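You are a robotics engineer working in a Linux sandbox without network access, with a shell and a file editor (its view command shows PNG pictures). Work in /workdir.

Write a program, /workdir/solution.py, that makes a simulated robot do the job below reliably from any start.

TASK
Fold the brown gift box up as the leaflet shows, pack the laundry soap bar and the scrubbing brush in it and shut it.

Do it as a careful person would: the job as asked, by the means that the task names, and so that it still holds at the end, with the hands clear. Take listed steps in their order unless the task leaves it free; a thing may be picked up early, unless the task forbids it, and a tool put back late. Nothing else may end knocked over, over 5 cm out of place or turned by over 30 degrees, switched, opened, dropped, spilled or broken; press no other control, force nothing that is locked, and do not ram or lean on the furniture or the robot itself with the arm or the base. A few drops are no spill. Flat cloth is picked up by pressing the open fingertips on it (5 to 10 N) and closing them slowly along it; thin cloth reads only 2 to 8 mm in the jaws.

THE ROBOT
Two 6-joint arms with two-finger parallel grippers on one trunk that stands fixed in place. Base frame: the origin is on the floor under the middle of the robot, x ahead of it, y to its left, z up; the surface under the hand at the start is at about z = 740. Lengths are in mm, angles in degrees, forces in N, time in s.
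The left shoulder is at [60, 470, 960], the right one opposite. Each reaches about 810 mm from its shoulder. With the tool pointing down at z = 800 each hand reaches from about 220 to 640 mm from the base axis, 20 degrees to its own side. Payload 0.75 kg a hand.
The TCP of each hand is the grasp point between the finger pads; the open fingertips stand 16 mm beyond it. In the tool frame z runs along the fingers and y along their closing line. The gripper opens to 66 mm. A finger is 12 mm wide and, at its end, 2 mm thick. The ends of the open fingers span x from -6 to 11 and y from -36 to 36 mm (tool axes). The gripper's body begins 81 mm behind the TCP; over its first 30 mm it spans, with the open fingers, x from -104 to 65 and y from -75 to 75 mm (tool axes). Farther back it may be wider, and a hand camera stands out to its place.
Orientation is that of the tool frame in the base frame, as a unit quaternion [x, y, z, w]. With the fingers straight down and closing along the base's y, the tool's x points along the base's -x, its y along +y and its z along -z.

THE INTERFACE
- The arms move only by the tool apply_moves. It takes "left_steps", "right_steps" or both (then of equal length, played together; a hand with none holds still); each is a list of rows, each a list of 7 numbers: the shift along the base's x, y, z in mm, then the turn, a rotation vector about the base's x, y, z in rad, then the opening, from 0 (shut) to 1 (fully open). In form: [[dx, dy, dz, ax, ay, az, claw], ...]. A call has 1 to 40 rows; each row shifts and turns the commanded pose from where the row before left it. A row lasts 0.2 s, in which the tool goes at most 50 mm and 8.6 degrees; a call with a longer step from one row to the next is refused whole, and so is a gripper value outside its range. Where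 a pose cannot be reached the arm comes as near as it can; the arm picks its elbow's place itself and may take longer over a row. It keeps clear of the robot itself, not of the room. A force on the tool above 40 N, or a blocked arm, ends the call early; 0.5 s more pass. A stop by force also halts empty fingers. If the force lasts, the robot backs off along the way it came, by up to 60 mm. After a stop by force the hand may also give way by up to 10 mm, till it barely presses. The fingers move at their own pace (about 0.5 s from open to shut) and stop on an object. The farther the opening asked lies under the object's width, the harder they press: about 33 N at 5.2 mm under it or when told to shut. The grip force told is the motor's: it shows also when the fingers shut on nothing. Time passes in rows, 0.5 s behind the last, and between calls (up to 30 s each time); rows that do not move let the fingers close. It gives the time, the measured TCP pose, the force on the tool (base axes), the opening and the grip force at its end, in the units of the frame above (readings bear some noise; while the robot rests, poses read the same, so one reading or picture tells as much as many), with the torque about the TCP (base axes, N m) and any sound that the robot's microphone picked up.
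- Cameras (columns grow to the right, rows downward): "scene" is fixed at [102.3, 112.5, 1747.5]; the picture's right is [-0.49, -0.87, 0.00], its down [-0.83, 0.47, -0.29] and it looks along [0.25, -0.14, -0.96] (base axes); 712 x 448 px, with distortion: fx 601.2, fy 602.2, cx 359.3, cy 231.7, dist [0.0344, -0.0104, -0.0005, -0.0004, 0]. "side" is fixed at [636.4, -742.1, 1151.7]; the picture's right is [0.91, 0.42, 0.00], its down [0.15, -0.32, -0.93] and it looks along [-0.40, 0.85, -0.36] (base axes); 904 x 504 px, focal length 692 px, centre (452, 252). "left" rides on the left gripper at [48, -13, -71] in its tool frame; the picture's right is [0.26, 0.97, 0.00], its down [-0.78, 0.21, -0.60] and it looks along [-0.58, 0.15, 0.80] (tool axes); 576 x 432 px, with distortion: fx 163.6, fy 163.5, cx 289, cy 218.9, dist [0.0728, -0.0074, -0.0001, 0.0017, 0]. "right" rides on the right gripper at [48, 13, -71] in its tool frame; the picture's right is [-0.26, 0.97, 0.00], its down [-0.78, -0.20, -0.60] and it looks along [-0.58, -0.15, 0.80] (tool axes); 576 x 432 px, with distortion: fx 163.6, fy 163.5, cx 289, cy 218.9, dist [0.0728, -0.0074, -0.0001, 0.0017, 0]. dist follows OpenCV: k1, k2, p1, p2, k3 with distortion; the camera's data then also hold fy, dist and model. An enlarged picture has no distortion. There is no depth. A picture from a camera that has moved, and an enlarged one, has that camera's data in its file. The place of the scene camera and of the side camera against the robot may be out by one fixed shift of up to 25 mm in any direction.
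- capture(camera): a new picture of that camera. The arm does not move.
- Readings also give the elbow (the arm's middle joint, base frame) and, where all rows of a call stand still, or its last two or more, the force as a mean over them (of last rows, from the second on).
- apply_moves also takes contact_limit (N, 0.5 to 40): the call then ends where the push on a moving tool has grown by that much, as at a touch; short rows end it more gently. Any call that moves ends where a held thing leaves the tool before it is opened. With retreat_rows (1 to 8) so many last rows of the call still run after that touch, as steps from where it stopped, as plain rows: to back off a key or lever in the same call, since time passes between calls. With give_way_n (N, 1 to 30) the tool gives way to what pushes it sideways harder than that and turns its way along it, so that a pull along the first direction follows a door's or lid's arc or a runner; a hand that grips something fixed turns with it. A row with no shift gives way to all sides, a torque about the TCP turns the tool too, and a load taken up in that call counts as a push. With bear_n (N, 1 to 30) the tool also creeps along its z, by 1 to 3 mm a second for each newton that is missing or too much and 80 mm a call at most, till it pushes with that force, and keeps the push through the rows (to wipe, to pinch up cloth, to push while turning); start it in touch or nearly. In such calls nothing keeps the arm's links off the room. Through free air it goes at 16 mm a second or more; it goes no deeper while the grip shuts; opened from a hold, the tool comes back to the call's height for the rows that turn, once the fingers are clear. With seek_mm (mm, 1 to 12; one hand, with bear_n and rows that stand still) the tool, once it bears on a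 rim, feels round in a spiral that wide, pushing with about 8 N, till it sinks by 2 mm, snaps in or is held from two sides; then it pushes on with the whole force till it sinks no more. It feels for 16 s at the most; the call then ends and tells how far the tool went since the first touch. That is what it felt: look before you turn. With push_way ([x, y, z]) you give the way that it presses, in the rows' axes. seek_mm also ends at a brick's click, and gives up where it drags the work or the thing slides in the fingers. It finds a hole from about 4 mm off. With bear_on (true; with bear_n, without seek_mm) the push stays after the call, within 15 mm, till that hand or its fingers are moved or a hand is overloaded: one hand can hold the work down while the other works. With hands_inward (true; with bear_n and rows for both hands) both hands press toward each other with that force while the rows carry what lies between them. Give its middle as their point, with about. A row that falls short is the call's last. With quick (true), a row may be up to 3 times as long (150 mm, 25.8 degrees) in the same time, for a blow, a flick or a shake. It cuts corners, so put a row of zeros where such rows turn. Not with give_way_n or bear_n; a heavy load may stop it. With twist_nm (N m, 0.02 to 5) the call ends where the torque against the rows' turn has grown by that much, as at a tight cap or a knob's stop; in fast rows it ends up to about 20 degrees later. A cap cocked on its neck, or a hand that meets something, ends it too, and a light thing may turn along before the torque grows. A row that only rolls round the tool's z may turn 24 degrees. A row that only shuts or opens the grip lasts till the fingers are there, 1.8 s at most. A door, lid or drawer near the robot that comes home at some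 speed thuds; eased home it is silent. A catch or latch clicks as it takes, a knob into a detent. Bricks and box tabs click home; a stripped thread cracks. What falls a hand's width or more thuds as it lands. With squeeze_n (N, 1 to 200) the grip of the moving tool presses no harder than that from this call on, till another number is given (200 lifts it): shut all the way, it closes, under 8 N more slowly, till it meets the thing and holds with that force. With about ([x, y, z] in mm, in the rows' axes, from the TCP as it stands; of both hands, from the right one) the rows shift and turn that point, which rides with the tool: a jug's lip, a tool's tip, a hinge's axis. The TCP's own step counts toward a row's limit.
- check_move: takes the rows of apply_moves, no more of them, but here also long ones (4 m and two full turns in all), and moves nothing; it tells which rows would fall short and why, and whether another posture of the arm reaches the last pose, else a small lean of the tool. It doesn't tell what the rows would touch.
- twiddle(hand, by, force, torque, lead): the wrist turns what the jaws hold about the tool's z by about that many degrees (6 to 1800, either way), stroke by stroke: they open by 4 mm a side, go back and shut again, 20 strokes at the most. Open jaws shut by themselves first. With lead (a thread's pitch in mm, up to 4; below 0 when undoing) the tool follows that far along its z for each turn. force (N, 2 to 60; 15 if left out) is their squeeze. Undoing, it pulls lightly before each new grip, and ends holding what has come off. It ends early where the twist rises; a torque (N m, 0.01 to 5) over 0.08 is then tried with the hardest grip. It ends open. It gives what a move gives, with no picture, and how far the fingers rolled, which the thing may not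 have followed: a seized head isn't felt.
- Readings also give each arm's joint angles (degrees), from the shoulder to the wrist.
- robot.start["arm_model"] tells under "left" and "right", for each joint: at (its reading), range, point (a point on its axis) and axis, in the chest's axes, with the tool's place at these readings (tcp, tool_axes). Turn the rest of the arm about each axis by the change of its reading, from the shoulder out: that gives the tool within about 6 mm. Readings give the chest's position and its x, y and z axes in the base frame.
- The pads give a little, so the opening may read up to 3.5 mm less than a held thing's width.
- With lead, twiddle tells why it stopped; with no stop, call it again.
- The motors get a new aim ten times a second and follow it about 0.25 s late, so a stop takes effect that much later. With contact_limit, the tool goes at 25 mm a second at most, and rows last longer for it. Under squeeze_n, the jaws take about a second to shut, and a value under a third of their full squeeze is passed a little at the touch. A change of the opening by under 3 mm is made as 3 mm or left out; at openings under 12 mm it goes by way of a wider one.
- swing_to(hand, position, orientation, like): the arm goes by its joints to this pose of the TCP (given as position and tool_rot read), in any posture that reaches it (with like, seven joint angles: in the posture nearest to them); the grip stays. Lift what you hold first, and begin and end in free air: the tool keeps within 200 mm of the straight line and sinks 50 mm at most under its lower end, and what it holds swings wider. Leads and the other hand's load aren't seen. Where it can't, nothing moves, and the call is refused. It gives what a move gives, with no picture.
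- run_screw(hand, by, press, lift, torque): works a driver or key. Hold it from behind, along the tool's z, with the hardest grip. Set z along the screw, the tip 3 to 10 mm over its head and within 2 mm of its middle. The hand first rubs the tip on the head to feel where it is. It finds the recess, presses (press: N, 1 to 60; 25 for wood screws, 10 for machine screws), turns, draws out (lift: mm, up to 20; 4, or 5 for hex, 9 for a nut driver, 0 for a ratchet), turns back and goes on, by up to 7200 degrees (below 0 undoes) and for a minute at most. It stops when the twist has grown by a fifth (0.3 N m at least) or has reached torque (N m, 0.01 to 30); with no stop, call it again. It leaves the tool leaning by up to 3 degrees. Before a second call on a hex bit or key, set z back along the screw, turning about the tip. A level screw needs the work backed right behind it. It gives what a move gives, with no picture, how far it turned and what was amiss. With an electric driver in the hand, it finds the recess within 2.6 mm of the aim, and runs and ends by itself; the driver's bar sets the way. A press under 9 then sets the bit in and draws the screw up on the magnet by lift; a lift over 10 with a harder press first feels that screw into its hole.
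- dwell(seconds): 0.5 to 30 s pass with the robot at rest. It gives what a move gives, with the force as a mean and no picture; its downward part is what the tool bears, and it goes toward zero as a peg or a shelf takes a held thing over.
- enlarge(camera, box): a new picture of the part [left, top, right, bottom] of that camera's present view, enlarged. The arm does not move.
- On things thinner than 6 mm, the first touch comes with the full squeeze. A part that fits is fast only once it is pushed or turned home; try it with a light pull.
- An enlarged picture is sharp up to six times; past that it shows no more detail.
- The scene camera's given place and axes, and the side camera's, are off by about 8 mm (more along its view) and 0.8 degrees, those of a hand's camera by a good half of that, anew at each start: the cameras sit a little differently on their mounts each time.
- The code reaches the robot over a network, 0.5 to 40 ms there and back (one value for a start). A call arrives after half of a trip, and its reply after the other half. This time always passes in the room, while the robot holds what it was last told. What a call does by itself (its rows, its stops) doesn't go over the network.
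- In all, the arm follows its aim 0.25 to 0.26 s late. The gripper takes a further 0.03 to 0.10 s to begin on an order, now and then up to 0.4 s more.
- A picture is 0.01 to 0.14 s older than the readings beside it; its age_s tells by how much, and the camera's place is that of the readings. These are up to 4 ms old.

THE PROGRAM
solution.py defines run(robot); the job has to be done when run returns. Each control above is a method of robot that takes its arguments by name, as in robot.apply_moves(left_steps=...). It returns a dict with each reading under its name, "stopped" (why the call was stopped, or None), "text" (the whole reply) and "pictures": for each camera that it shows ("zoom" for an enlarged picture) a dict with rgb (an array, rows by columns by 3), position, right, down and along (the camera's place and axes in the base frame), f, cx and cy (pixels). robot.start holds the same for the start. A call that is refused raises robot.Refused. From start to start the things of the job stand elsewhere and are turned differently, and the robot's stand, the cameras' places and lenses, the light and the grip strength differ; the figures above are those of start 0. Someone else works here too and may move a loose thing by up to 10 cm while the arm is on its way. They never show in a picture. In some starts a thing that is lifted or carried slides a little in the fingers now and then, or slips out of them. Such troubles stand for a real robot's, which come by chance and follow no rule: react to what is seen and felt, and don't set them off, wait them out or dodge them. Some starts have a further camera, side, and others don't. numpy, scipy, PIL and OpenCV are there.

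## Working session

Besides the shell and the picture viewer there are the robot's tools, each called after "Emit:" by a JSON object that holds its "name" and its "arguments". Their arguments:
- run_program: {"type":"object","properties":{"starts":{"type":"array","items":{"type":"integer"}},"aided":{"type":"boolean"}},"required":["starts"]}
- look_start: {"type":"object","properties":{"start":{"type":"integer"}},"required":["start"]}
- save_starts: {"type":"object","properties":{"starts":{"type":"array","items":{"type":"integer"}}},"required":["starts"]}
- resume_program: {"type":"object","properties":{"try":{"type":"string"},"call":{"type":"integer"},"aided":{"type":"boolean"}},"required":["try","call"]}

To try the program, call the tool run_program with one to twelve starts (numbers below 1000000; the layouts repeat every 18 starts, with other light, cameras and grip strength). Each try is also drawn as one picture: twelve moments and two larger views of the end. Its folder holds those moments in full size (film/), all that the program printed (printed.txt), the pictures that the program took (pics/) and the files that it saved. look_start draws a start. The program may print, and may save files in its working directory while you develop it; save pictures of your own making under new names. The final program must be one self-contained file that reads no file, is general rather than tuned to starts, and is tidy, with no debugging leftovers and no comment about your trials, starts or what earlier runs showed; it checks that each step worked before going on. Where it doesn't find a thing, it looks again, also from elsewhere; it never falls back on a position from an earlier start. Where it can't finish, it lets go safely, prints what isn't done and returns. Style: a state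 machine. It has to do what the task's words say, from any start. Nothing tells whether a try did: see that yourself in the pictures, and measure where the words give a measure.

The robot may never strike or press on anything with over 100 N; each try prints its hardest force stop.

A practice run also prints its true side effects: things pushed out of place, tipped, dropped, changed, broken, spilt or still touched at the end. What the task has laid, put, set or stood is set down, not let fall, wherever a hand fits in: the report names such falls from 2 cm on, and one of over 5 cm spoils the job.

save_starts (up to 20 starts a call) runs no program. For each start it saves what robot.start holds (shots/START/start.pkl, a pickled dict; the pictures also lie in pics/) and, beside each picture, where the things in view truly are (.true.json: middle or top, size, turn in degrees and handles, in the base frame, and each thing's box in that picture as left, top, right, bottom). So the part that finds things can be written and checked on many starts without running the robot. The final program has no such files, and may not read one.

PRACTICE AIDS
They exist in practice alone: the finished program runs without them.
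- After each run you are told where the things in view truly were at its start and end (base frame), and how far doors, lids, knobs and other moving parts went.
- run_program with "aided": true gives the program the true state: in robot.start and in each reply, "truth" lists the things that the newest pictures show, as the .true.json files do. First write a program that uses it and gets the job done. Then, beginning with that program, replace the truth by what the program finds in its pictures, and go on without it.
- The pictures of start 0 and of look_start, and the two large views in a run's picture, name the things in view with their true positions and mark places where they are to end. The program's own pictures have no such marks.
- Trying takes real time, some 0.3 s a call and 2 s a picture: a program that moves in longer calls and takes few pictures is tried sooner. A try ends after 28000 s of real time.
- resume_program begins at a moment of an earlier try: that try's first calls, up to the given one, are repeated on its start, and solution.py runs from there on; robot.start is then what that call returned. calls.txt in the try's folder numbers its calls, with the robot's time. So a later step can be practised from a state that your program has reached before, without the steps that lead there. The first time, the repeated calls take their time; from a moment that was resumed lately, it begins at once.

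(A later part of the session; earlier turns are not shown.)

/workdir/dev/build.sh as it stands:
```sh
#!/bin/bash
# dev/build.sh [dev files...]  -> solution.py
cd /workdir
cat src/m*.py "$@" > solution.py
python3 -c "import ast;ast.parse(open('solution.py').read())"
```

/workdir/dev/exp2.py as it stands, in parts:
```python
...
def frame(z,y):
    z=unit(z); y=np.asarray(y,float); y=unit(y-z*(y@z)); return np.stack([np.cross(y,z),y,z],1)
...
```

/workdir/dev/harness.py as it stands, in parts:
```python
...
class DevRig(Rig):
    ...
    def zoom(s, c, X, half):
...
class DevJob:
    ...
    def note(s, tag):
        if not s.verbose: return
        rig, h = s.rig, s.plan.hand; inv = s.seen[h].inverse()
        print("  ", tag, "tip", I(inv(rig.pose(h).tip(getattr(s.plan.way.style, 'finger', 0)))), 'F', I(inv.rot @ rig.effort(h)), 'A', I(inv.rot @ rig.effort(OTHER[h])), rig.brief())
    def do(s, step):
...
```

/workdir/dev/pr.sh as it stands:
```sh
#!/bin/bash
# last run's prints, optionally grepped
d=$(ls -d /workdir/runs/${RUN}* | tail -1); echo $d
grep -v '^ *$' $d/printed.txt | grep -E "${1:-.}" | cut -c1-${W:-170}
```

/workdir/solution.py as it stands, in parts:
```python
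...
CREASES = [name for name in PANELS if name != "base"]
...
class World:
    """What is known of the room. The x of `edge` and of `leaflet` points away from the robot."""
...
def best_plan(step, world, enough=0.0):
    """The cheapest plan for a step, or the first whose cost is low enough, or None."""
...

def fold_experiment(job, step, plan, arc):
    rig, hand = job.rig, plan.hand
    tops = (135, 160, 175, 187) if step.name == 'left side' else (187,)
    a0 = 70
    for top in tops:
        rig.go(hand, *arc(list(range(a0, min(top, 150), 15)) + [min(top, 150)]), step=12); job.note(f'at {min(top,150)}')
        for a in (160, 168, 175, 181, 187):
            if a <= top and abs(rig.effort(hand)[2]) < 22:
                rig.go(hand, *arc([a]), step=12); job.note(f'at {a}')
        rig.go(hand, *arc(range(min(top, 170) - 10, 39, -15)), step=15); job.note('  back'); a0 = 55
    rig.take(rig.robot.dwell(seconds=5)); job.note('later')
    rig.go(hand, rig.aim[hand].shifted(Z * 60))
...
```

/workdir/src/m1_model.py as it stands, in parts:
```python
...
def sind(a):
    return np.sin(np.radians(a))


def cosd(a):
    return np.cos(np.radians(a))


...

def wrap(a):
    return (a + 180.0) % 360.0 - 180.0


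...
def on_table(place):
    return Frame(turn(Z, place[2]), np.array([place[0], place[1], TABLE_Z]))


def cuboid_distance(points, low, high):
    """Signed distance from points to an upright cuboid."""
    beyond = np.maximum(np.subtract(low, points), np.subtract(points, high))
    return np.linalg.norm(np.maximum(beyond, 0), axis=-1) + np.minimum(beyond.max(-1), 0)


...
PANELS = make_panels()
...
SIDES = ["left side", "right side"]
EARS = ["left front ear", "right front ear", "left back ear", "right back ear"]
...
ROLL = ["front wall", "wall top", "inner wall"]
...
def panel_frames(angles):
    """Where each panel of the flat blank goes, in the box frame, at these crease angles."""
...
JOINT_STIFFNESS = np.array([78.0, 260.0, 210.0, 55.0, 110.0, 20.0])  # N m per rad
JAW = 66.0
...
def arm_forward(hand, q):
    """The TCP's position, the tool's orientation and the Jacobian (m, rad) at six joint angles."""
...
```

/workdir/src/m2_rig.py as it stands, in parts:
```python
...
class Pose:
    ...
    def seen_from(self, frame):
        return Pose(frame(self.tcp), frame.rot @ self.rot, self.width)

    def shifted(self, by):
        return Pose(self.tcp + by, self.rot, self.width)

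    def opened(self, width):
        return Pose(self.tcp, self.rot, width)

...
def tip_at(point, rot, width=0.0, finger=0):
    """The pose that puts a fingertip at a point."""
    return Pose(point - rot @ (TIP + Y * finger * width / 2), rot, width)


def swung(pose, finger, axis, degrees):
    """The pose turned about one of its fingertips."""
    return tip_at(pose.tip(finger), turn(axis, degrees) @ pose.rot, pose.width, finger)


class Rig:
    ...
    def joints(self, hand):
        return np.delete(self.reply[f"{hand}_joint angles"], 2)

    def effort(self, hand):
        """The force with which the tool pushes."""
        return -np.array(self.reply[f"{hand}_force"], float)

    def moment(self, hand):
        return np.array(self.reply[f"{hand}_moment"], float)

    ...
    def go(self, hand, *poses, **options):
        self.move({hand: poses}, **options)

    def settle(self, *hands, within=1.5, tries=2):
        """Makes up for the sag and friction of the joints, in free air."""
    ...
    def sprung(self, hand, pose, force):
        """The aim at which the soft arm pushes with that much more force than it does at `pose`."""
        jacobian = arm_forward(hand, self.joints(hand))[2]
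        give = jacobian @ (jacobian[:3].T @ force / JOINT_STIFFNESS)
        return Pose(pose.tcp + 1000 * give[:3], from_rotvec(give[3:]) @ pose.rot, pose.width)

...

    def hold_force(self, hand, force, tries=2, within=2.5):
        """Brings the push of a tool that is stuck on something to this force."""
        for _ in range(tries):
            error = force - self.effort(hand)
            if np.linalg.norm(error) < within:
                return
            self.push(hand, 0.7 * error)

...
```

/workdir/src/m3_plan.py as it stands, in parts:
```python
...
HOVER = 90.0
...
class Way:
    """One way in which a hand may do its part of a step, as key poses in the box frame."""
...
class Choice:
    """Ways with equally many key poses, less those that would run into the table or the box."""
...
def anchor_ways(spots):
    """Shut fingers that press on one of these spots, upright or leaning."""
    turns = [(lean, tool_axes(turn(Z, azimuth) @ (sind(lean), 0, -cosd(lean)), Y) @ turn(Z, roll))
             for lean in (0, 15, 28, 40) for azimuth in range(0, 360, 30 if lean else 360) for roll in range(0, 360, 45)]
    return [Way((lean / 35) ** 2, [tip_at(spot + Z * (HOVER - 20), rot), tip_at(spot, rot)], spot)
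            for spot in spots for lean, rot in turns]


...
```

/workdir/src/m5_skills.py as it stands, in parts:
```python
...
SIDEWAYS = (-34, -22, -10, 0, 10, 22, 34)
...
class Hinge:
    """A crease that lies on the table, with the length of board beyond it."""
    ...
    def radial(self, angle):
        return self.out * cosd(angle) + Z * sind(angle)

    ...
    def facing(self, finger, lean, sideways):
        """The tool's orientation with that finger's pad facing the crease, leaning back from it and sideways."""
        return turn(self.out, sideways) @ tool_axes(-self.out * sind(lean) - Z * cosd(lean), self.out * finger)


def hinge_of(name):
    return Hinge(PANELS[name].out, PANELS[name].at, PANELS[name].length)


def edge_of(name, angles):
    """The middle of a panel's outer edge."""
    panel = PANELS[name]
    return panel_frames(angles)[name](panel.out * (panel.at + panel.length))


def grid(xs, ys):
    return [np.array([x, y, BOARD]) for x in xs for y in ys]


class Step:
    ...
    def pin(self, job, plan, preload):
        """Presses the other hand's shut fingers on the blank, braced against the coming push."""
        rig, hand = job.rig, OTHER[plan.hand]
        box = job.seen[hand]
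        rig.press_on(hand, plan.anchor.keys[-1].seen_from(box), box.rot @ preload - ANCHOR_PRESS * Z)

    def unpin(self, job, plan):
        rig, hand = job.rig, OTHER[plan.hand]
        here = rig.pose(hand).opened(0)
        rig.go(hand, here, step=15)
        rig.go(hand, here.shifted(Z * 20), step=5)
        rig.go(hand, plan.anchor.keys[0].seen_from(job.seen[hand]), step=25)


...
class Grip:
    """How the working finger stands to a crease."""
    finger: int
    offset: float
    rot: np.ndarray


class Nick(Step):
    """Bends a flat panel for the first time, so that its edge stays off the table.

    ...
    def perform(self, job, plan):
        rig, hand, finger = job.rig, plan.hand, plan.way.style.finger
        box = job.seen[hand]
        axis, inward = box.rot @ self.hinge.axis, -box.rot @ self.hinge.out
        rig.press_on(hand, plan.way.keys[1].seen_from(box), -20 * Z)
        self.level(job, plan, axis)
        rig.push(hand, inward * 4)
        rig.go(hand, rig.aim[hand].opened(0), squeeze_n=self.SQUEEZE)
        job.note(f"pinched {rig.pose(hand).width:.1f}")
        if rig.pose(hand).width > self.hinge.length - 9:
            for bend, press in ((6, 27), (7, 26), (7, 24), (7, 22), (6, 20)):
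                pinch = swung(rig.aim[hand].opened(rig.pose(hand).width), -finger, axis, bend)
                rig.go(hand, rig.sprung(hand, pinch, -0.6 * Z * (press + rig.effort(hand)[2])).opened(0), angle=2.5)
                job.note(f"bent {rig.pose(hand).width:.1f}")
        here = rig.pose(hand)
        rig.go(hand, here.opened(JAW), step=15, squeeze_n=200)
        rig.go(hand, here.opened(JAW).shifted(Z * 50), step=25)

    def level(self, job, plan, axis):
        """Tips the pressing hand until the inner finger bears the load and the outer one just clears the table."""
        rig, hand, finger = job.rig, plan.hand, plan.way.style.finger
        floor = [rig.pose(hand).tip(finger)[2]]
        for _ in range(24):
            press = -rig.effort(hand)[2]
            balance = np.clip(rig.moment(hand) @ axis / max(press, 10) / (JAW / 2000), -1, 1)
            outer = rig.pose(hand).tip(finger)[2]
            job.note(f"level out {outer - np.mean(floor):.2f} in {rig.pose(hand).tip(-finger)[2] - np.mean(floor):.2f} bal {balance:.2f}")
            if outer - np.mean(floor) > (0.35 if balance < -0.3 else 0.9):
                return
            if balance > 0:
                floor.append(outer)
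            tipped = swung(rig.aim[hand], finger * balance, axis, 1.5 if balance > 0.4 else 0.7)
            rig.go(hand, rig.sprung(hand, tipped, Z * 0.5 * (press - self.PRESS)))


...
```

Emit:
{"name": "run_program", "arguments": {"starts": [15], "aided": true}}

```text
start 15: the program ran to its end; ended at 128 s after 94 calls; force stops 0; side effects: none; picture: runs/030_start15/film.png
truly, at the start (base frame, mm): brown gift box middle [398.0, 58.0, 741.0], turned 38.0 degrees; laundry soap bar middle [357.0, -330.0, 754.0], turned 12.0 degrees; brown gift box inside top [397.0, 60.0, 743.0], turned 38.0 degrees; scrubbing brush middle [336.0, -225.0, 755.0], turned 8.0 degrees; brown gift box back wall middle [333.0, 141.0, 741.0], turned to -0.0 degrees (shut 90.0, open 0.0); brown gift box left back ear middle [240.0, 65.0, 741.0], turned to 0.0 degrees (shut 90.0, open 0.0); brown gift box left side middle [303.0, -16.0, 741.0], turned to 0.0 degrees (shut 90.0, open 0.0); brown gift box lid middle [271.0, 220.0, 741.0], turned to -0.0 degrees (shut 90.0, open 0.0); brown gift box right back ear middle [429.0, 213.0, 741.0], turned to 0.0 degrees (shut 90.0, open 0.0); brown gift box right side middle [493.0, 133.0, 741.0], turned to -0.0 degrees (shut 90.0, open 0.0); brown gift box left lid wing middle [184.0, 156.0, 741.0], turned to 0.0 degrees (shut 90.0, open 0.0); brown gift box left front ear middle [367.0, -96.0, 741.0], turned to -0.0 degrees (shut 90.0, open 0.0); brown gift box front wall middle [463.0, -24.0, 741.0], turned to -0.0 degrees (shut 90.0, open 0.0); brown gift box right lid wing middle [355.0, 290.0, 741.0], turned to 0.0 degrees (shut 90.0, open 0.0); brown gift box wall top middle [483.0, -50.0, 741.0], turned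 to -0.0 degrees (shut 90.0, open 0.0); brown gift box right front ear middle [556.0, 52.0, 741.0], turned to -0.0 degrees (shut 90.0, open 0.0)
truly, at the end (base frame, mm): brown gift box middle [401.0, 63.0, 742.0], turned 40.0 degrees; laundry soap bar middle [357.0, -330.0, 754.0], turned 12.0 degrees; brown gift box inside top [400.0, 64.0, 743.0], turned 40.0 degrees; scrubbing brush middle [336.0, -225.0, 755.0], turned 8.0 degrees; brown gift box left front ear middle [379.0, -83.0, 768.0], turned to -32.7 degrees (shut 90.0, open 0.0); brown gift box right side middle [493.0, 140.0, 743.0], turned to 2.6 degrees (shut 90.0, open 0.0); brown gift box left side middle [329.0, 3.0, 770.0], turned to 84.9 degrees (shut 90.0, open 0.0); brown gift box right front ear middle [559.0, 61.0, 743.0], turned to 0.0 degrees (shut 90.0, open 0.0); brown gift box front wall middle [468.0, -18.0, 742.0], turned to 0.3 degrees (shut 90.0, open 0.0); brown gift box wall top middle [489.0, -42.0, 742.0], turned to -0.0 degrees (shut 90.0, open 0.0); brown gift box right back ear middle [427.0, 219.0, 743.0], turned to 0.1 degrees (shut 90.0, open 0.0); brown gift box inner wall middle [509.0, -66.0, 742.0], turned to -0.0 degrees (shut 90.0, open 0.0); brown gift box back wall middle [334.0, 144.0, 742.0], turned to -0.0 degrees (shut 90.0, open 0.0); brown gift box left back ear middle [254.0, 67.0, 768.0], turned to -34.7 degrees (shut 90.0, open 0.0); brown gift box right lid wing middle [351.0, 293.0, 742.0], turned to 0.7 degrees (shut 90.0, open 0.0); brown gift box lid middle [269.0, 221.0, 741.0], turned to 0.0 degrees (shut 90.0, open 0.0)
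truly, parts that move: brown gift box back wall turns from 90 (shut) to 0 (open) degrees: -0 at the start, -0 to 0.4 on the way, -0 at the end; brown gift box left back ear turns from 90 (shut) to 0 (open) degrees: 0 at the start, -76.6 to 0 on the way, -34.7 at the end; brown gift box left side turns from 90 (shut) to 0 (open) degrees: 0 at the start, 0 to 160.9 on the way, 84.9 at the end; brown gift box lid turns from 90 (shut) to 0 (open) degrees: -0 at the start, -0.1 to -0 on the way, 0 at the end; brown gift box right back ear turns from 90 (shut) to 0 (open) degrees: 0 at the start, 0 to 0.1 on the way, 0.1 at the end; brown gift box right side turns from 90 (shut) to 0 (open) degrees: -0 at the start, -0 to 13.7 on the way, 2.6 at the end; brown gift box left lid wing turns from 90 (shut) to 0 (open) degrees: 0 at the start, 0 to 0 on the way, 0 at the end; brown gift box left front ear turns from 90 (shut) to 0 (open) degrees: -0 at the start, -76.7 to -0 on the way, -32.7 at the end
```

```bash
cd /workdir && dev/pr.sh
```

```text
/workdir/runs/030_start15
== Nick left side left cost 0.2 way 0.2 z [ 0.9 -1.7 -9.8] tip [-121.9    0.5    2.8] 0.0s
   level out 0.00 in 5.50 bal 0.98 tip -154,1,3 F 0,1,-18 A -2,2,-1 t=8 #7 (398,58,38) 
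   level out 0.21 in 4.02 bal 0.81 tip -154,0,4 F 1,4,-22 A -4,1,-2 t=9 #8 (398,58,38) 
   level out 0.33 in 2.73 bal 0.85 tip -154,0,4 F 1,6,-26 A -3,2,-1 t=10 #9 (398,58,38) 
   level out 0.32 in 0.96 bal 0.89 tip -153,-0,4 F 1,5,-27 A -4,3,-2 t=10 #10 (398,58,38) 
   level out 0.65 in 0.29 bal -1.00 tip -153,1,4 F 2,0,-30 A -3,2,-2 t=11 #11 (398,58,38) 
   pinched 64.0 tip -151,1,4 F 5,0,-26 A -3,1,-2 t=18 #13 (398,58,38) 
   bent 64.0 tip -150,0,11 F 3,-0,-33 A -4,3,-1 t=19 #14 (398,58,38) ls=6.7
   bent 63.2 tip -148,-0,20 F 2,1,-27 A -3,1,-3 t=20 #15 (398,58,38) ls=15
   bent 62.8 tip -144,-1,28 F 3,1,-20 A -3,1,-2 t=21 #16 (398,58,38) ls=24
   bent 54.2 tip -140,-0,32 F 4,2,-19 A -3,1,-1 t=23 #17 (399,58,38) ls=29
   bent 54.2 tip -136,0,38 F 4,0,-19 A -4,1,-2 t=24 #18 (399,59,38) ls=35
   done t=27 #20 (399,60,38) ls=12
== Nick right side left cost 0.2 way 0.2 z [ -0.9   0.  -10. ] tip [121.9  40.    2.9] 0.0s
   level out 0.00 in 5.65 bal 1.00 tip 154,41,0 F -0,0,-19 A -3,1,-2 t=36 #28 (399,60,38) ls=12
   level out -0.37 in 3.79 bal 0.93 tip 154,41,-0 F -1,4,-22 A -3,1,-2 t=37 #29 (399,60,38) ls=12
   level out 0.15 in 3.69 bal -1.00 tip 154,41,0 F -3,5,-30 A -3,1,-1 t=38 #30 (399,60,38) ls=12
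   level out 1.36 in 3.66 bal -1.00 tip 154,41,1 F -3,7,-27 A -4,2,-2 t=38 #31 (399,60,38) ls=12
   pinched 58.9 tip 147,42,2 F -5,4,-27 A -3,1,-2 t=44 #33 (399,60,38) ls=12
   bent 58.5 tip 146,42,7 F -3,-1,-31 A -3,1,-2 t=46 #34 (399,60,38) ls=12 rs=6.1
   bent 26.1 tip 114,43,8 F 0,-2,-25 A -3,2,-1 t=47 #35 (400,60,37) ls=12
   bent 0.0 tip 94,44,2 F 3,-3,-18 A -4,1,-2 t=48 #36 (406,62,37) ls=12
   bent 0.0 tip 93,44,1 F 3,-4,-19 A -4,1,-1 t=50 #37 (406,62,37) ls=12
   bent 0.0 tip 93,45,0 F 3,-6,-19 A -3,1,-1 t=51 #38 (406,62,37) ls=12
   done t=53 #40 (398,59,38) ls=12
== Nick right side left cost 0.2 way 0.2 z [ -0.9   0.  -10. ] tip [121.9  40.    2.9] 0.0s
   level out 0.00 in 5.56 bal 1.00 tip 154,42,0 F -0,1,-21 A -3,0,-2 t=61 #48 (398,59,38) ls=12
   level out -0.25 in 3.76 bal 0.81 tip 154,42,-0 F -2,6,-27 A -3,2,-2 t=62 #49 (398,59,38) ls=12
   level out 0.31 in 3.76 bal -1.00 tip 154,42,0 F -3,7,-30 A -3,2,-2 t=63 #50 (398,59,38) ls=12
   level out 1.49 in 3.75 bal -1.00 tip 154,42,2 F -4,8,-26 A -4,1,-1 t=63 #51 (398,59,38) ls=12
   pinched 57.7 tip 146,43,2 F -4,1,-26 A -2,2,-2 t=70 #53 (397,59,38) ls=12
   bent 57.7 tip 145,43,7 F -5,4,-29 A -3,2,-2 t=71 #54 (397,59,38) ls=12 rs=6.0
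   bent 57.3 tip 143,44,14 F -3,1,-28 A -4,1,-1 t=72 #55 (397,59,38) ls=12 rs=14
   bent 16.8 tip 105,46,7 F 2,-1,-18 A -3,1,-2 t=74 #56 (400,60,38) ls=12 rs=1.5
   bent 0.0 tip 93,47,1 F 3,-2,-14 A -4,1,-2 t=75 #57 (404,61,38) ls=12 rs=1.5
   bent 0.0 tip 94,48,0 F 2,-5,-18 A -2,1,-1 t=76 #58 (404,61,38) ls=12 rs=1.5
   done t=78 #60 (395,58,39) ls=12 rs=1.5
== Fold left side right cost 1.1 way 0.1 z [ 4.1 -1.6 -9. ] tip [-147.1  -48.9    7.4] anchor [ 70.  -50.    2.8] [-2.3 -4.1 -8.8] 0.1s
   scoop 0 tip -147,-52,2 F 25,6,-18 A 0,-3,-25 t=93 #69 (397,57,39) ls=11 rs=1.5
   scoop 12 tip -147,-52,3 F 17,3,-4 A 2,-5,-29 t=94 #70 (397,57,39) ls=12 rs=1.5
   scoop 25 tip -143,-53,6 F 15,1,-1 A -0,-3,-26 t=95 #71 (398,58,39) ls=16 rs=1.5
   scoop 45 tip -134,-54,15 F 14,3,-1 A -1,-3,-24 t=96 #72 (402,61,40) ls=26 rs=1.6
   scoop 65 tip -114,-53,31 F 8,1,1 A 0,-6,-26 t=98 #73 (403,62,40) ls=52 rs=1.6
   at 135 tip -66,-51,28 F 8,2,-4 A -1,-5,-26 t=99 #74 (403,62,40) ls=126 rs=1.6
     back tip -124,-56,20 F -6,-2,4 A -0,-6,-28 t=101 #75 (403,62,40) ls=61 rs=1.6
   at 150 tip -61,-50,24 F 15,4,-12 A -1,-3,-24 t=103 #76 (403,62,40) ls=139 lfe=-6.8 lbe=-6.8 rs=1.6
   at 160 tip -59,-50,21 F 20,5,-22 A -0,-2,-25 t=104 #77 (403,62,40) ls=145 lfe=-19.7 lbe=-19.7 rs=1.6
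     back tip -125,-55,19 F -7,-3,3 A -1,-7,-30 t=106 #78 (403,62,40) ls=59 lfe=-7.1 lbe=-7.1 rs=1.6
   at 150 tip -60,-51,23 F 12,3,-11 A -1,-6,-26 t=108 #79 (403,62,40) ls=142 lfe=-15.0 lbe=-15.0 rs=1.6
   at 160 tip -58,-51,21 F 20,6,-20 A -1,-2,-24 t=109 #80 (403,62,40) ls=147 lfe=-26.2 lbe=-26.2 rs=1.6
   at 168 tip -57,-51,19 F 23,5,-25 A -0,-3,-24 t=110 #81 (403,62,40) ls=152 lfe=-42.1 lbe=-42.1 rs=1.6
     back tip -120,-55,26 F -11,-3,-2 A 1,-8,-32 t=112 #82 (403,62,40^1) ls=72 lfe=-28.4 lbe=-28.1 rs=1.6
   at 150 tip -59,-51,22 F 10,2,-8 A -1,-2,-24 t=114 #83 (403,62,40) ls=146 lfe=-29.2 lbe=-29.2 rs=1.6
   at 160 tip -58,-51,19 F 16,4,-16 A -0,-2,-24 t=115 #84 (403,62,40) ls=151 lfe=-43.9 lbe=-43.8 rs=1.6
   at 168 tip -56,-51,16 F 15,4,-18 A -1,-3,-24 t=116 #85 (403,62,40) ls=159 lfe=-70.2 lbe=-70.2 rs=1.6
   at 175 tip -55,-51,14 F 22,5,-25 A -2,-2,-22 t=116 #86 (403,62,40) ls=161 lfe=-76.7 lbe=-76.6 rs=1.6
     back tip -119,-54,28 F -11,-3,-3 A -0,-7,-31 t=118 #87 (403,62,40^2) ls=73 lfe=-36.9 lbe=-36.5 rs=1.6
   later tip -120,-54,28 F -9,-3,-3 A 0,-5,-28 t=124 #88 (402,62,40^1) ls=73 lfe=-35.4 lbe=-36.5 rs=1.6
   done t=128 #92 (401,63,40) ls=85 lfe=-32.7 lbe=-34.7 rs=2.6 rlw=0.7
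END t=128 #94 (401,63,40) ls=85 lfe=-32.7 lbe=-34.7 rs=2.6 rlw=0.7
```

```bash
cd /workdir
python3 - <<'E'
p='src/m2_rig.py'; s=open(p).read()
s=s.replace('''    def hold_force(''','''    def lag_force(self, hand, goal):
        """How much harder the arm would have to push to get its TCP to a goal."""
        jacobian = arm_forward(hand, self.joints(hand))[2][:3]
        return np.linalg.solve(1000 * jacobian @ (jacobian / JOINT_STIFFNESS).T, goal.tcp - self.pose(hand).tcp)

    def follow(self, hand, path, most=8.0, step=12.0, note=None):
        """Goes through pairs of a pose and the force expected there, and pushes up to `most` harder where it lags."""
        extra = np.zeros(3)
        for pose, force in path:
            self.go(hand, self.sprung(hand, pose, force + extra), step=step)
            extra = capped(extra + 0.6 * self.lag_force(hand, pose), most)
            if note: note(f"lag {np.round(pose.tcp - self.pose(hand).tcp)}")

    def hold_force(''')
open(p,'w').write(s)
p='src/m1_model.py'; s=open(p).read()
s=s.replace('''def wrap(a):''','''def capped(v, most):
    return v * min(1.0, most / max(np.linalg.norm(v), 1e-9))


def wrap(a):''')
open(p,'w').write(s)

p='src/m5_skills.py'; s=open(p).read()
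a=s.index("        floor = [rig.pose(hand).tip(finger)[2]]")
s=s[:a]+'''        for _ in range(16):
            press = -rig.effort(hand)[2]
            balance = np.clip(rig.moment(hand) @ axis / max(press, 10) / (JAW / 2000), -1, 1)
            outer = rig.pose(hand).tip(finger)[2]
            if balance > 0.3:
                floor = outer
            job.note(f"level out {outer - floor:.2f} bal {balance:.2f}")
            if balance < -0.65 and outer - floor < 0.6:
                return
            stride = 1.2 if balance > 0.5 else 0.5 if balance > -0.65 else 0.2 - (outer - floor)
            tipped = swung(rig.aim[hand], finger * balance, axis, stride)
            rig.go(hand, rig.sprung(hand, tipped, Z * 0.5 * (press - self.PRESS)))


class Fold(Step):
    """Gets a finger under a panel's raised edge and bends it over, so far that it stands when it has sprung back."""
    OPENING = 30.0
    TOE_IN = 6.0
    DEPTH = 11.0
    push = 7.0

    def __init__(self, name, angles, offsets, spots, top=165.0, press=29.0):
        self.name, self.top, self.press = name, top, press
        self.hinge, self.touched = self.crease(angles)
        self.start = np.clip(np.degrees(np.arcsin(self.edge_height(angles) / self.hinge.length)), 4, 70)
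        bends, ways = np.linspace(45, top, 4), []
        for offset, finger, lean, sideways in itertools.product(offsets, (1, -1), (16, 24, 32), SIDEWAYS):
            grip = Grip(finger, offset, self.hinge.facing(finger, lean, sideways), lean)
            outside = self.on_arc(grip, self.start).shifted(self.hinge.out * 20)
            keys = [outside.shifted(Z * HOVER), outside, *(self.on_arc(grip, a) for a in bends)]
            ways.append(Way((sideways / 34) ** 2 + ((lean - 24) / 14) ** 2, keys, grip))
        stages = [{**angles, name: a} for a in bends]
        self.work = Choice(ways, [(1, angles), *enumerate(stages, 2)], self.touched)
        self.anchors = Choice(anchor_ways(lying(spots, angles)), [(1, stage) for stage in stages[1:]])

    def crease(self, angles):
        return hinge_of(self.name), [self.name]

    def edge_height(self, angles):
        return min(edge_of(self.name, angles)[2], self.hinge.length)

    def on_arc(self, grip, angle):
        """While the panel is low its edge rests on the pad; then the fingertip bears on its face."""
        slope = max(90 - grip.lean - self.TOE_IN, angle)
        edge = self.hinge.point(angle, self.hinge.length, grip.offset)
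        depth = min(self.DEPTH, (edge[2] - 4) / sind(slope)) if angle < 90 else self.DEPTH
        return tip_at(edge - self.hinge.radial(slope) * depth, grip.rot, self.OPENING, grip.finger)

    def force_at(self, angle):
        """Across the panel to bend it, and toward the crease to keep the hold while the panel is low."""
        return self.hinge.radial(angle + 90) * 300 / self.hinge.length - self.hinge.radial(angle) * np.interp(angle, (15, 80), (7, 0))

    def sweep(self, job, plan, angles):
        box = job.seen[plan.hand]
        path = [(self.on_arc(plan.way.style, a).seen_from(box), box.rot @ self.force_at(a)) for a in angles]
        job.rig.follow(plan.hand, path, most=6, note=job.note)

    def perform(self, job, plan):
        rig, hand, box = job.rig, plan.hand, job.seen[plan.hand]
        self.pin(job, plan, self.hinge.out * 4)
        rig.go(hand, plan.way.keys[1].shifted(Z * 2).seen_from(box), step=25)
        rig.settle(hand)
        reach = min(self.top, 150)
        self.sweep(job, plan, [self.start, *np.linspace(self.start + 12, reach, int((reach - self.start) / 22) + 1)])
        if self.press:
            for share in (0.6, 0.85, 1, 1):
                rig.hold_force(hand, box.rot @ self.hinge.radial(self.top + 85) * self.press * share, tries=1)
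                job.note("press")
        back = [self.on_arc(plan.way.style, a).seen_from(box) for a in np.linspace(reach, reach / 2 + 5, 4)]
        rig.go(hand, *back, back[-1].shifted(Z * 45 + box.rot @ self.hinge.out * 15), step=20)
        self.unpin(job, plan)


class RaiseFront(Fold):
    """Lifts the front wall, with the wall top and the inner wall on it, until it stands against the sides."""

    def __init__(self, angles):
        spots = grid((-55, -25, 0, 25, 55), (-10, 20, 45))
        super().__init__("front wall", angles, (-78, -20, 0, 20, 78)[1:4], spots, top=92.0, press=0.0)

    def crease(self, angles):
        reach = np.linalg.norm(edge_of("inner wall", angles)[1:] + (76.5, 0))
        return Hinge(-Y, 76.5, reach), ROLL

    def edge_height(self, angles):
        return min(edge_of("inner wall", angles)[2], self.hinge.length)


class TuckEar(Step):
    """Sweeps an ear round with one finger and pinches it flat against its side, so that it stays turned in."""
    RADIUS = 42.0
    DEPTH = 22.0
    PINCH = 12.0

    def __init__(self, name, angles):
        side = PANELS[name].parent
        self.name, self.touched = name, [name, side]
        self.hinge, self.away = hinge_of(side), PANELS[name].out
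        self.corner = panel_frames(angles)[side](self.hinge.point(0, 55.8, 0) + self.away * PANELS[name].at)
        self.start, ways = angles[name] - 45, []
        for finger, lean, sideways in itertools.product((1, -1), (-10, 0, 10), SIDEWAYS[1:-1]):
            grip = Grip(finger, 0.0, self.hinge.facing(finger, lean, sideways))
            first, *rest = (self.on_arc(grip, a) for a in (self.start, 45, 90, 130))
            ways.append(Way((sideways / 22) ** 2 + (lean / 12) ** 2, [first.shifted(Z * 60), first, *rest], grip))
        self.work = Choice(ways, [(key, angles) for key in range(1, 5)], self.touched)
        spots = lying(grid(-self.hinge.out[0] * np.array([0, 25, 50]), (-105, -50, -25, 0, 25, 50, 105)), angles)
        self.anchors = Choice(anchor_ways(spots), [(1, angles), (1, {**angles, name: 90})])

    def direction(self, angle):
        return self.away * cosd(angle) - self.hinge.out * sind(angle)

    def on_arc(self, grip, angle):
        point = self.corner + self.direction(angle) * self.RADIUS
        return tip_at(point + grip.rot[:, 2] * self.DEPTH, grip.rot, JAW, -grip.finger)

    def anchor_cost(self, way, spots):
        return (np.linalg.norm(spots - self.corner, axis=1) / 200) ** 2 + (abs(spots[:, 1]) > 76)

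    def perform(self, job, plan):
        rig, hand, grip, box = job.rig, plan.hand, plan.way.style, job.seen[plan.hand]
        self.pin(job, plan, np.zeros(3))
        rig.go(hand, plan.way.keys[1].seen_from(box), step=25)
        angles = np.linspace(self.start + 30, 130, int((100 - self.start) / 35) + 2)
        path = [(self.on_arc(grip, a).seen_from(box), box.rot @ self.direction(a + 100) * 3) for a in (*angles, 130)]
        rig.follow(hand, path, most=5, note=job.note)
        pinch = path[-1][0].opened(self.PINCH)
        rig.go(hand, rig.aim[hand].opened(40), pinch, pinch, pinch)
        job.note(f"pinch {rig.pose(hand).width:.1f} {rig.reply[hand + '_grasp_force']}")
        rig.go(hand, pinch.opened(JAW), pinch.opened(JAW), pinch.opened(JAW).shifted(Z * 60), step=20)
        self.unpin(job, plan)


class RollOver(Step):
    """Rolls the inner wall over the front ears with one finger while the other finger backs the front wall."""
    RADIUS = 42.0
    touched = ROLL
    push = 8.0

    def __init__(self, angles):
        self.name, self.hinge = "inner wall", hinge_of("front wall")
        self.edge, ways = edge_of("inner wall", angles), []
        for offset, finger, sideways in itertools.product((-35, 0, 35), (1, -1), SIDEWAYS[1:-1]):
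            grip = Grip(finger, offset, self.hinge.facing(finger, 25, sideways), sideways)
            first = tip_at(self.edge + self.hinge.along * offset - Y * 18 - Z * 20, grip.rot, 40, -finger)
            keys = [first.shifted(Z * 60), first, *(self.on_arc(grip, a) for a in (0, 60, 120, 175))]
            ways.append(Way((sideways / 22) ** 2 + (offset / 45) ** 2, keys, grip))
        stages = [{**angles, "front wall": 90, "wall top": a / 2, "inner wall": a / 2} for a in (0, 60, 90, 120, 175)]
        self.work = Choice(ways, [(1, angles), (3, stages[1]), (4, stages[3]), (5, stages[4])], ROLL)
        spots = lying(grid((-55, -25, 0, 25, 55), (20, 45, 100, 120)), angles)
        self.anchors = Choice(anchor_ways(spots), [(1, stage) for stage in stages])

    def anchor_cost(self, way, spots):
        return super().anchor_cost(way, spots) + np.interp(spots[:, 1], (20, 76, 100), (0, 0.5, 2))

    def on_arc(self, grip, angle):
        """The leading fingertip bears on the inner wall; past the level, the other one bears on the front wall."""
        lean = np.interp(angle, (100, 170), (25, 0))
        inward = np.interp(angle, (0, 90, 180), (-1.4, 3, 8.3)) + self.RADIUS * sind(angle)
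        tip = self.hinge.point(90, self.hinge.length + self.RADIUS * cosd(angle) + 3 * sind(angle), grip.offset) + Y * inward
        width = 40 + angle / 9 if angle < 100 else (inward + 1.4) / cosd(lean)
        return tip_at(tip, self.hinge.facing(grip.finger, lean, grip.lean), width, -grip.finger)

    def perform(self, job, plan):
        rig, hand, grip, box = job.rig, plan.hand, plan.way.style, job.seen[plan.hand]
        self.pin(job, plan, -Y * 4)
        first, upright = plan.way.keys[1], self.on_arc(grip, 0)
        rig.go(hand, first.seen_from(box), step=25)
        path = [(upright.shifted((first.tcp - upright.tcp) * (1, 0.5, 0.25)), Y * 3), (upright, Y * 4)]
        for a in (20, 45, 70, 90, 105, 120, 135, 150, 165):
            force = self.hinge.radial(180 + a) * 8 if a < 100 else Y * 5 - Z * 8 * sind(a)
            path.append((self.on_arc(grip, a), force))
        rig.follow(hand, [(pose.seen_from(box), box.rot @ force) for pose, force in path], most=10, note=job.note)
        job.roll_experiment(self, plan)
        self.unpin(job, plan)


def fold_side(name, angles):
    return Fold(name, angles, (-50, 0, 50), grid(-PANELS[name].out[0] * np.array([20, 45, 70]), (-100, -50, 0, 50, 100)))


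def lying(spots, angles):
    """Those spots that lie well within a panel that is flat on the table."""
    frames = panel_frames(angles)
    flat = [PANELS[name].outline for name, frame in frames.items() if frame.rot[2, 2] > cosd(4)]
    return [spot for spot in spots if any(cuboid_distance(spot[:2], o.min(0), o.max(0)) < -8 for o in flat)]
'''
s=s.replace('''    rot: np.ndarray


class Nick''','''    rot: np.ndarray
    lean: float = 0.0


class Nick''')
s=s.replace("((6, 27), (7, 26), (7, 24), (7, 22), (6, 20))","((6, 28), (7, 28), (7, 27), (7, 26), (6, 26))").replace("        for _ in range(16):\n            press","        floor = rig.pose(hand).tip(finger)[2]\n        for _ in range(16):\n            press")
open(p,'w').write(s)
E
cat > dev/t1.py <<'E'

def main(job):
    job.world.edge = on_table((206, 0, 0)); job.world.leaflet = on_table((674, -12, 12))
    A = lambda: job.world.angles
    for name in SIDES:
        for k in range(3):
            if A()[name] < 6: job.do(Nick(name, A(), (-40, 0, 40)))
    for name in SIDES:
        if A()[name] > 5: job.do(fold_side(name, A()))
    job.rig.zoom('side', job.world.box([0, 0, 30]), 200)
    for name in EARS:
        job.do(TuckEar(name, A()))
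    job.rig.zoom('side', job.world.box([0, 0, 30]), 200)
E
python3 - <<'E'
p='/workdir/dev/harness.py'; s=open(p).read()
a=s.index("def fold_experiment"); s=s[:a]
open(p,'w').write(s)
E
dev/build.sh dev/harness.py dev/t1.py && cat dev/feas.py
```

```text
import sys,time; sys.path.insert(0,'/workdir')
from solution import *
def show(step,angles,xs=(380,430,480),ys=(-50,50,150),yaws=(-30,0,20,40,60,90)):
    t=time.time(); print(type(step).__name__,step.name,len(step.work.ways),step.anchors and len(step.anchors.ways))
    for x in xs:
        line=''
        for y in ys:
            for a in yaws:
                w=World(on_table([x,y,a]),on_table([150,0,0]),on_table([900,0,0]),{},angles)
                p=best_plan(step,w); line+=f'{p.cost:4.1f}{p.hand[0]}' if p else '  -  '
            line+=' | '
        print(x,line)
    print(f'{time.time()-t:.1f}s')
if __name__=='__main__':
    for name,angles in(('left side',{}),('right side',{'left side':22})):
        k=side_steps(name); show(Lift(name,angles,hinge_of(name),k['offsets'],lying(k['spots'],angles)),angles)
    for name,angles in(('left side',{'left side':22,'right side':22}),('right side',{'left side':90,'right side':22})):
        k=side_steps(name); show(Fold(name,angles,k['offsets'],lying(k['spots'],angles)),angles)Traceback (most recent call last):
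  File "<stdin>", line 2, in <module>
ValueError: substring not found
```

```bash
cd /workdir && cat > dev/feas.py <<'E'
import sys,time; sys.path.insert(0,'/workdir')
from solution import *
def show(step,angles,xs=(380,430,480),ys=(-60,30,120),yaws=(-60,-30,0,20,40,60,90)):
    t=time.time(); print(type(step).__name__,step.name,len(step.work.ways),step.anchors and len(step.anchors.ways))
    for x in xs:
        line=''
        for y in ys:
            for a in yaws:
                w=World(on_table([x,y,a]),on_table([150,0,0]),on_table([900,0,0]),{},angles)
                p=best_plan(step,w); line+=f'{p.cost:4.1f}{p.hand[0]}' if p else '  -  '
            line+='|'
        print(x,line)
    print(f'{time.time()-t:.1f}s')
if __name__=='__main__':
    A={k:0.0 for k in CREASES}
    A.update({'left side':12,'right side':12})
    show(fold_side('left side',A),A); A.update({'left side':85,'left front ear':-33,'left back ear':-33})
    show(fold_side('right side',A),A); A.update({'right side':85,'right front ear':-33,'right back ear':-33})
    for e in EARS:
        show(TuckEar(e,A),A); A={**A,e:87}
    show(Nick('inner wall',A,(-15,0,15)),A); A={**A,'inner wall':12}
    show(RaiseFront(A),A); A={**A,'front wall':45}
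    show(RollOver(A),A)
E
tail -5 dev/harness.py; python3 dev/feas.py
```

```text
    try: main(job)
    except Exception:
        import traceback; print(traceback.format_exc()[-700:])
    finally:
        print('END', job.rig.brief()); print(' ' * 2600); pickle.dump(job.rig.log, open('log.pkl', 'wb'))
Fold left side 126 3570
380  0.6l 2.3l  -    -   1.9r 0.6r 0.4r| 0.6l 2.4l  -    -   1.3r 0.6r 0.2r| 0.7l 4.0l  -    -   0.7r 0.9r 0.3r|
430  0.7l 1.2l  -   2.6r 1.9r 0.6r 0.4r| 0.6l 1.9l  -   1.7r 0.9r 0.6r 0.2r| 1.2l 2.8l  -   1.5r 1.4r 1.5r 0.8r|
480  0.9l 1.6l 2.0l 1.4r 1.8r 1.1r 0.6r| 0.6l 1.3l 2.2r 1.4r 1.2r 0.7r 0.2r| 1.6l 2.4l 2.1r 2.0r 2.3r 2.0r 1.3r|
2.1s
Fold right side 126 2155
380  1.2r 1.0r  -   2.7l 1.2l 1.1l 1.2l| 1.2r 1.4r  -   1.6l 0.9l 1.1l 0.9l| 1.1r 2.4r 4.4l 2.0l 1.7l 2.0l 1.3l|
430  1.6r 2.0r  -    -   1.7l 1.2l 1.1l| 1.2r 2.2r  -   2.8l 1.2l 1.3l 0.9l| 1.3r 3.9r  -   3.8l 2.9l 3.1l 1.3l|
480  1.9r 4.1r  -    -   2.5l 1.2l 1.2l| 1.2r 3.7r  -    -   2.4l 1.3l 0.9l| 1.8r  -    -   7.7l 5.8l  -   1.4l|
2.1s
TuckEar left front ear 30 3505
380  2.1l  -    -   1.5r 0.9r 0.9r 1.0r| 3.1l  -    -   1.5r 0.9r 0.9r 1.6r| 3.2l  -    -   1.6r 1.4r 1.9r 4.2r|
430  1.7l 4.6l 1.8r 1.1r 1.0r 1.1r 1.3r| 2.2l 3.1l 1.4r 0.9r 0.9r 1.0r 2.8r| 2.3l 3.1l 2.1r 1.6r 2.0r 3.2r  -  |
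480  2.1l 4.5l 1.9r 1.5r 1.5r 1.5r 2.7r| 2.2l 2.5l 1.1r 0.9r 1.3r 1.8r 4.3r| 2.4l 3.0l 2.8r 2.7r 4.1r  -    -  |
2.7s
TuckEar right front ear 30 3053
380  1.3r 1.0r 1.9r  -    -    -   2.3l| 1.0r 1.1r 3.6r  -   4.3l 2.2l 0.9l| 1.5r 2.5r 6.0l 4.0l 3.2l 2.8l 1.7l|
430  1.7r 1.4r 3.7r  -    -    -   3.6l| 1.1r 1.9r  -    -    -   3.9l 1.5l| 1.9r  -    -    -   4.4l 4.8l 2.0l|
480  2.7r 2.5r  -    -    -    -    -  | 1.7r 2.8r  -    -    -    -   2.9l| 3.2r  -    -    -    -   7.0l 3.5l|
0.8s
TuckEar left back ear 30 2794
380  0.9l 0.9l  -    -    -   3.2r 1.3r| 0.9l 1.1l  -    -    -   2.4r 0.9r| 2.0l 1.7l  -    -    -   4.0r 1.2r|
430  1.5l 0.9l 1.6l 3.2r 2.8r 2.2r 1.7r| 0.9l 1.3l 1.5l 4.0l 2.9r 1.4r 1.0r| 2.5l 1.9l 3.0l 4.9l 5.4r 2.9r 1.7r|
480  2.6l 1.7l 1.3l 2.7l 2.3r 2.3r 2.4r| 1.5l 1.7l 1.7l 3.2l 2.7r 2.2r 1.3r| 2.9l 2.8l 3.1l 5.0l  -    -   2.7r|
2.6s
TuckEar right back ear 30 2348
380  2.5r 4.9r  -   1.8l 1.2l 1.0l 0.9l| 4.9r  -   2.4l 1.1l 1.0l 1.0l 1.1l|  -    -   1.9l 2.2l 1.6l 3.1l 2.3l|
430  4.5r  -    -   3.2l 1.9l 1.2l 0.9l|  -    -   4.2l 1.8l 1.1l 1.7l 1.3l|  -    -   4.0l 2.9l 2.6l 4.2l 2.9l|
480   -    -    -    -   2.7l 1.9l 1.4l|  -    -    -   3.6l 2.3l 2.1l 2.0l|  -    -    -   4.2l 4.1l 4.5l 2.5l|
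0.8s
Nick inner wall 8 None
380   -   0.5r 0.3r 0.3r 0.3r 1.5r  -  |  -   0.4r 0.6r 0.8r 1.4r  -    -  |  -   0.9l  -    -    -    -    -  |
430  0.4r 0.3r 0.3r 0.3r 0.7r  -    -  | 1.4l 1.4r 1.7r 2.1r  -    -    -  | 0.4l 1.8l  -    -    -    -    -  |
480  0.4r 0.4r 0.7r 0.9r  -    -    -  | 2.2l  -    -    -    -    -    -  | 0.4l  -    -    -    -    -    -  |
0.0s
RaiseFront front wall 126 527
380   -   0.9r 0.2r 0.2r 0.3r 1.2r  -  |  -   0.8r 0.2r 0.2r 0.3r 2.0r  -  |  -   0.8r 0.3r 0.3r 0.8r  -    -  |
430  3.8r 1.5r 0.8r 0.6r 0.7r 2.6r  -  | 2.5r 0.6r 0.2r 0.2r 0.7r  -    -  | 2.5r 1.1r 0.7r 0.8r 1.6r  -    -  |
480  4.3r 2.4r 1.9r 1.0r 1.8r  -    -  | 2.0r 0.8r 0.4r 0.5r 1.7r  -    -  | 1.8r 1.5r 1.3r 1.4r 3.0r  -    -  |
0.5s
RollOver inner wall 10 1607
380   -   3.0r 2.0r 2.0r 2.1r 4.8r  -  |  -   3.0r 2.0r 2.2r 2.5r  -    -  |  -    -    -   4.5r 4.8r  -    -  |
430  4.6r 2.9r 2.2r 2.0r 2.8r  -    -  | 3.6r 3.1r 2.3r 2.7r 4.0r  -    -  |  -    -    -    -    -    -    -  |
480  4.6r 3.1r 2.2r 2.4r 4.8r  -    -  | 4.8r 3.8r 3.6r 3.9r  -    -    -  |  -    -    -    -    -    -    -  |
0.5s
```

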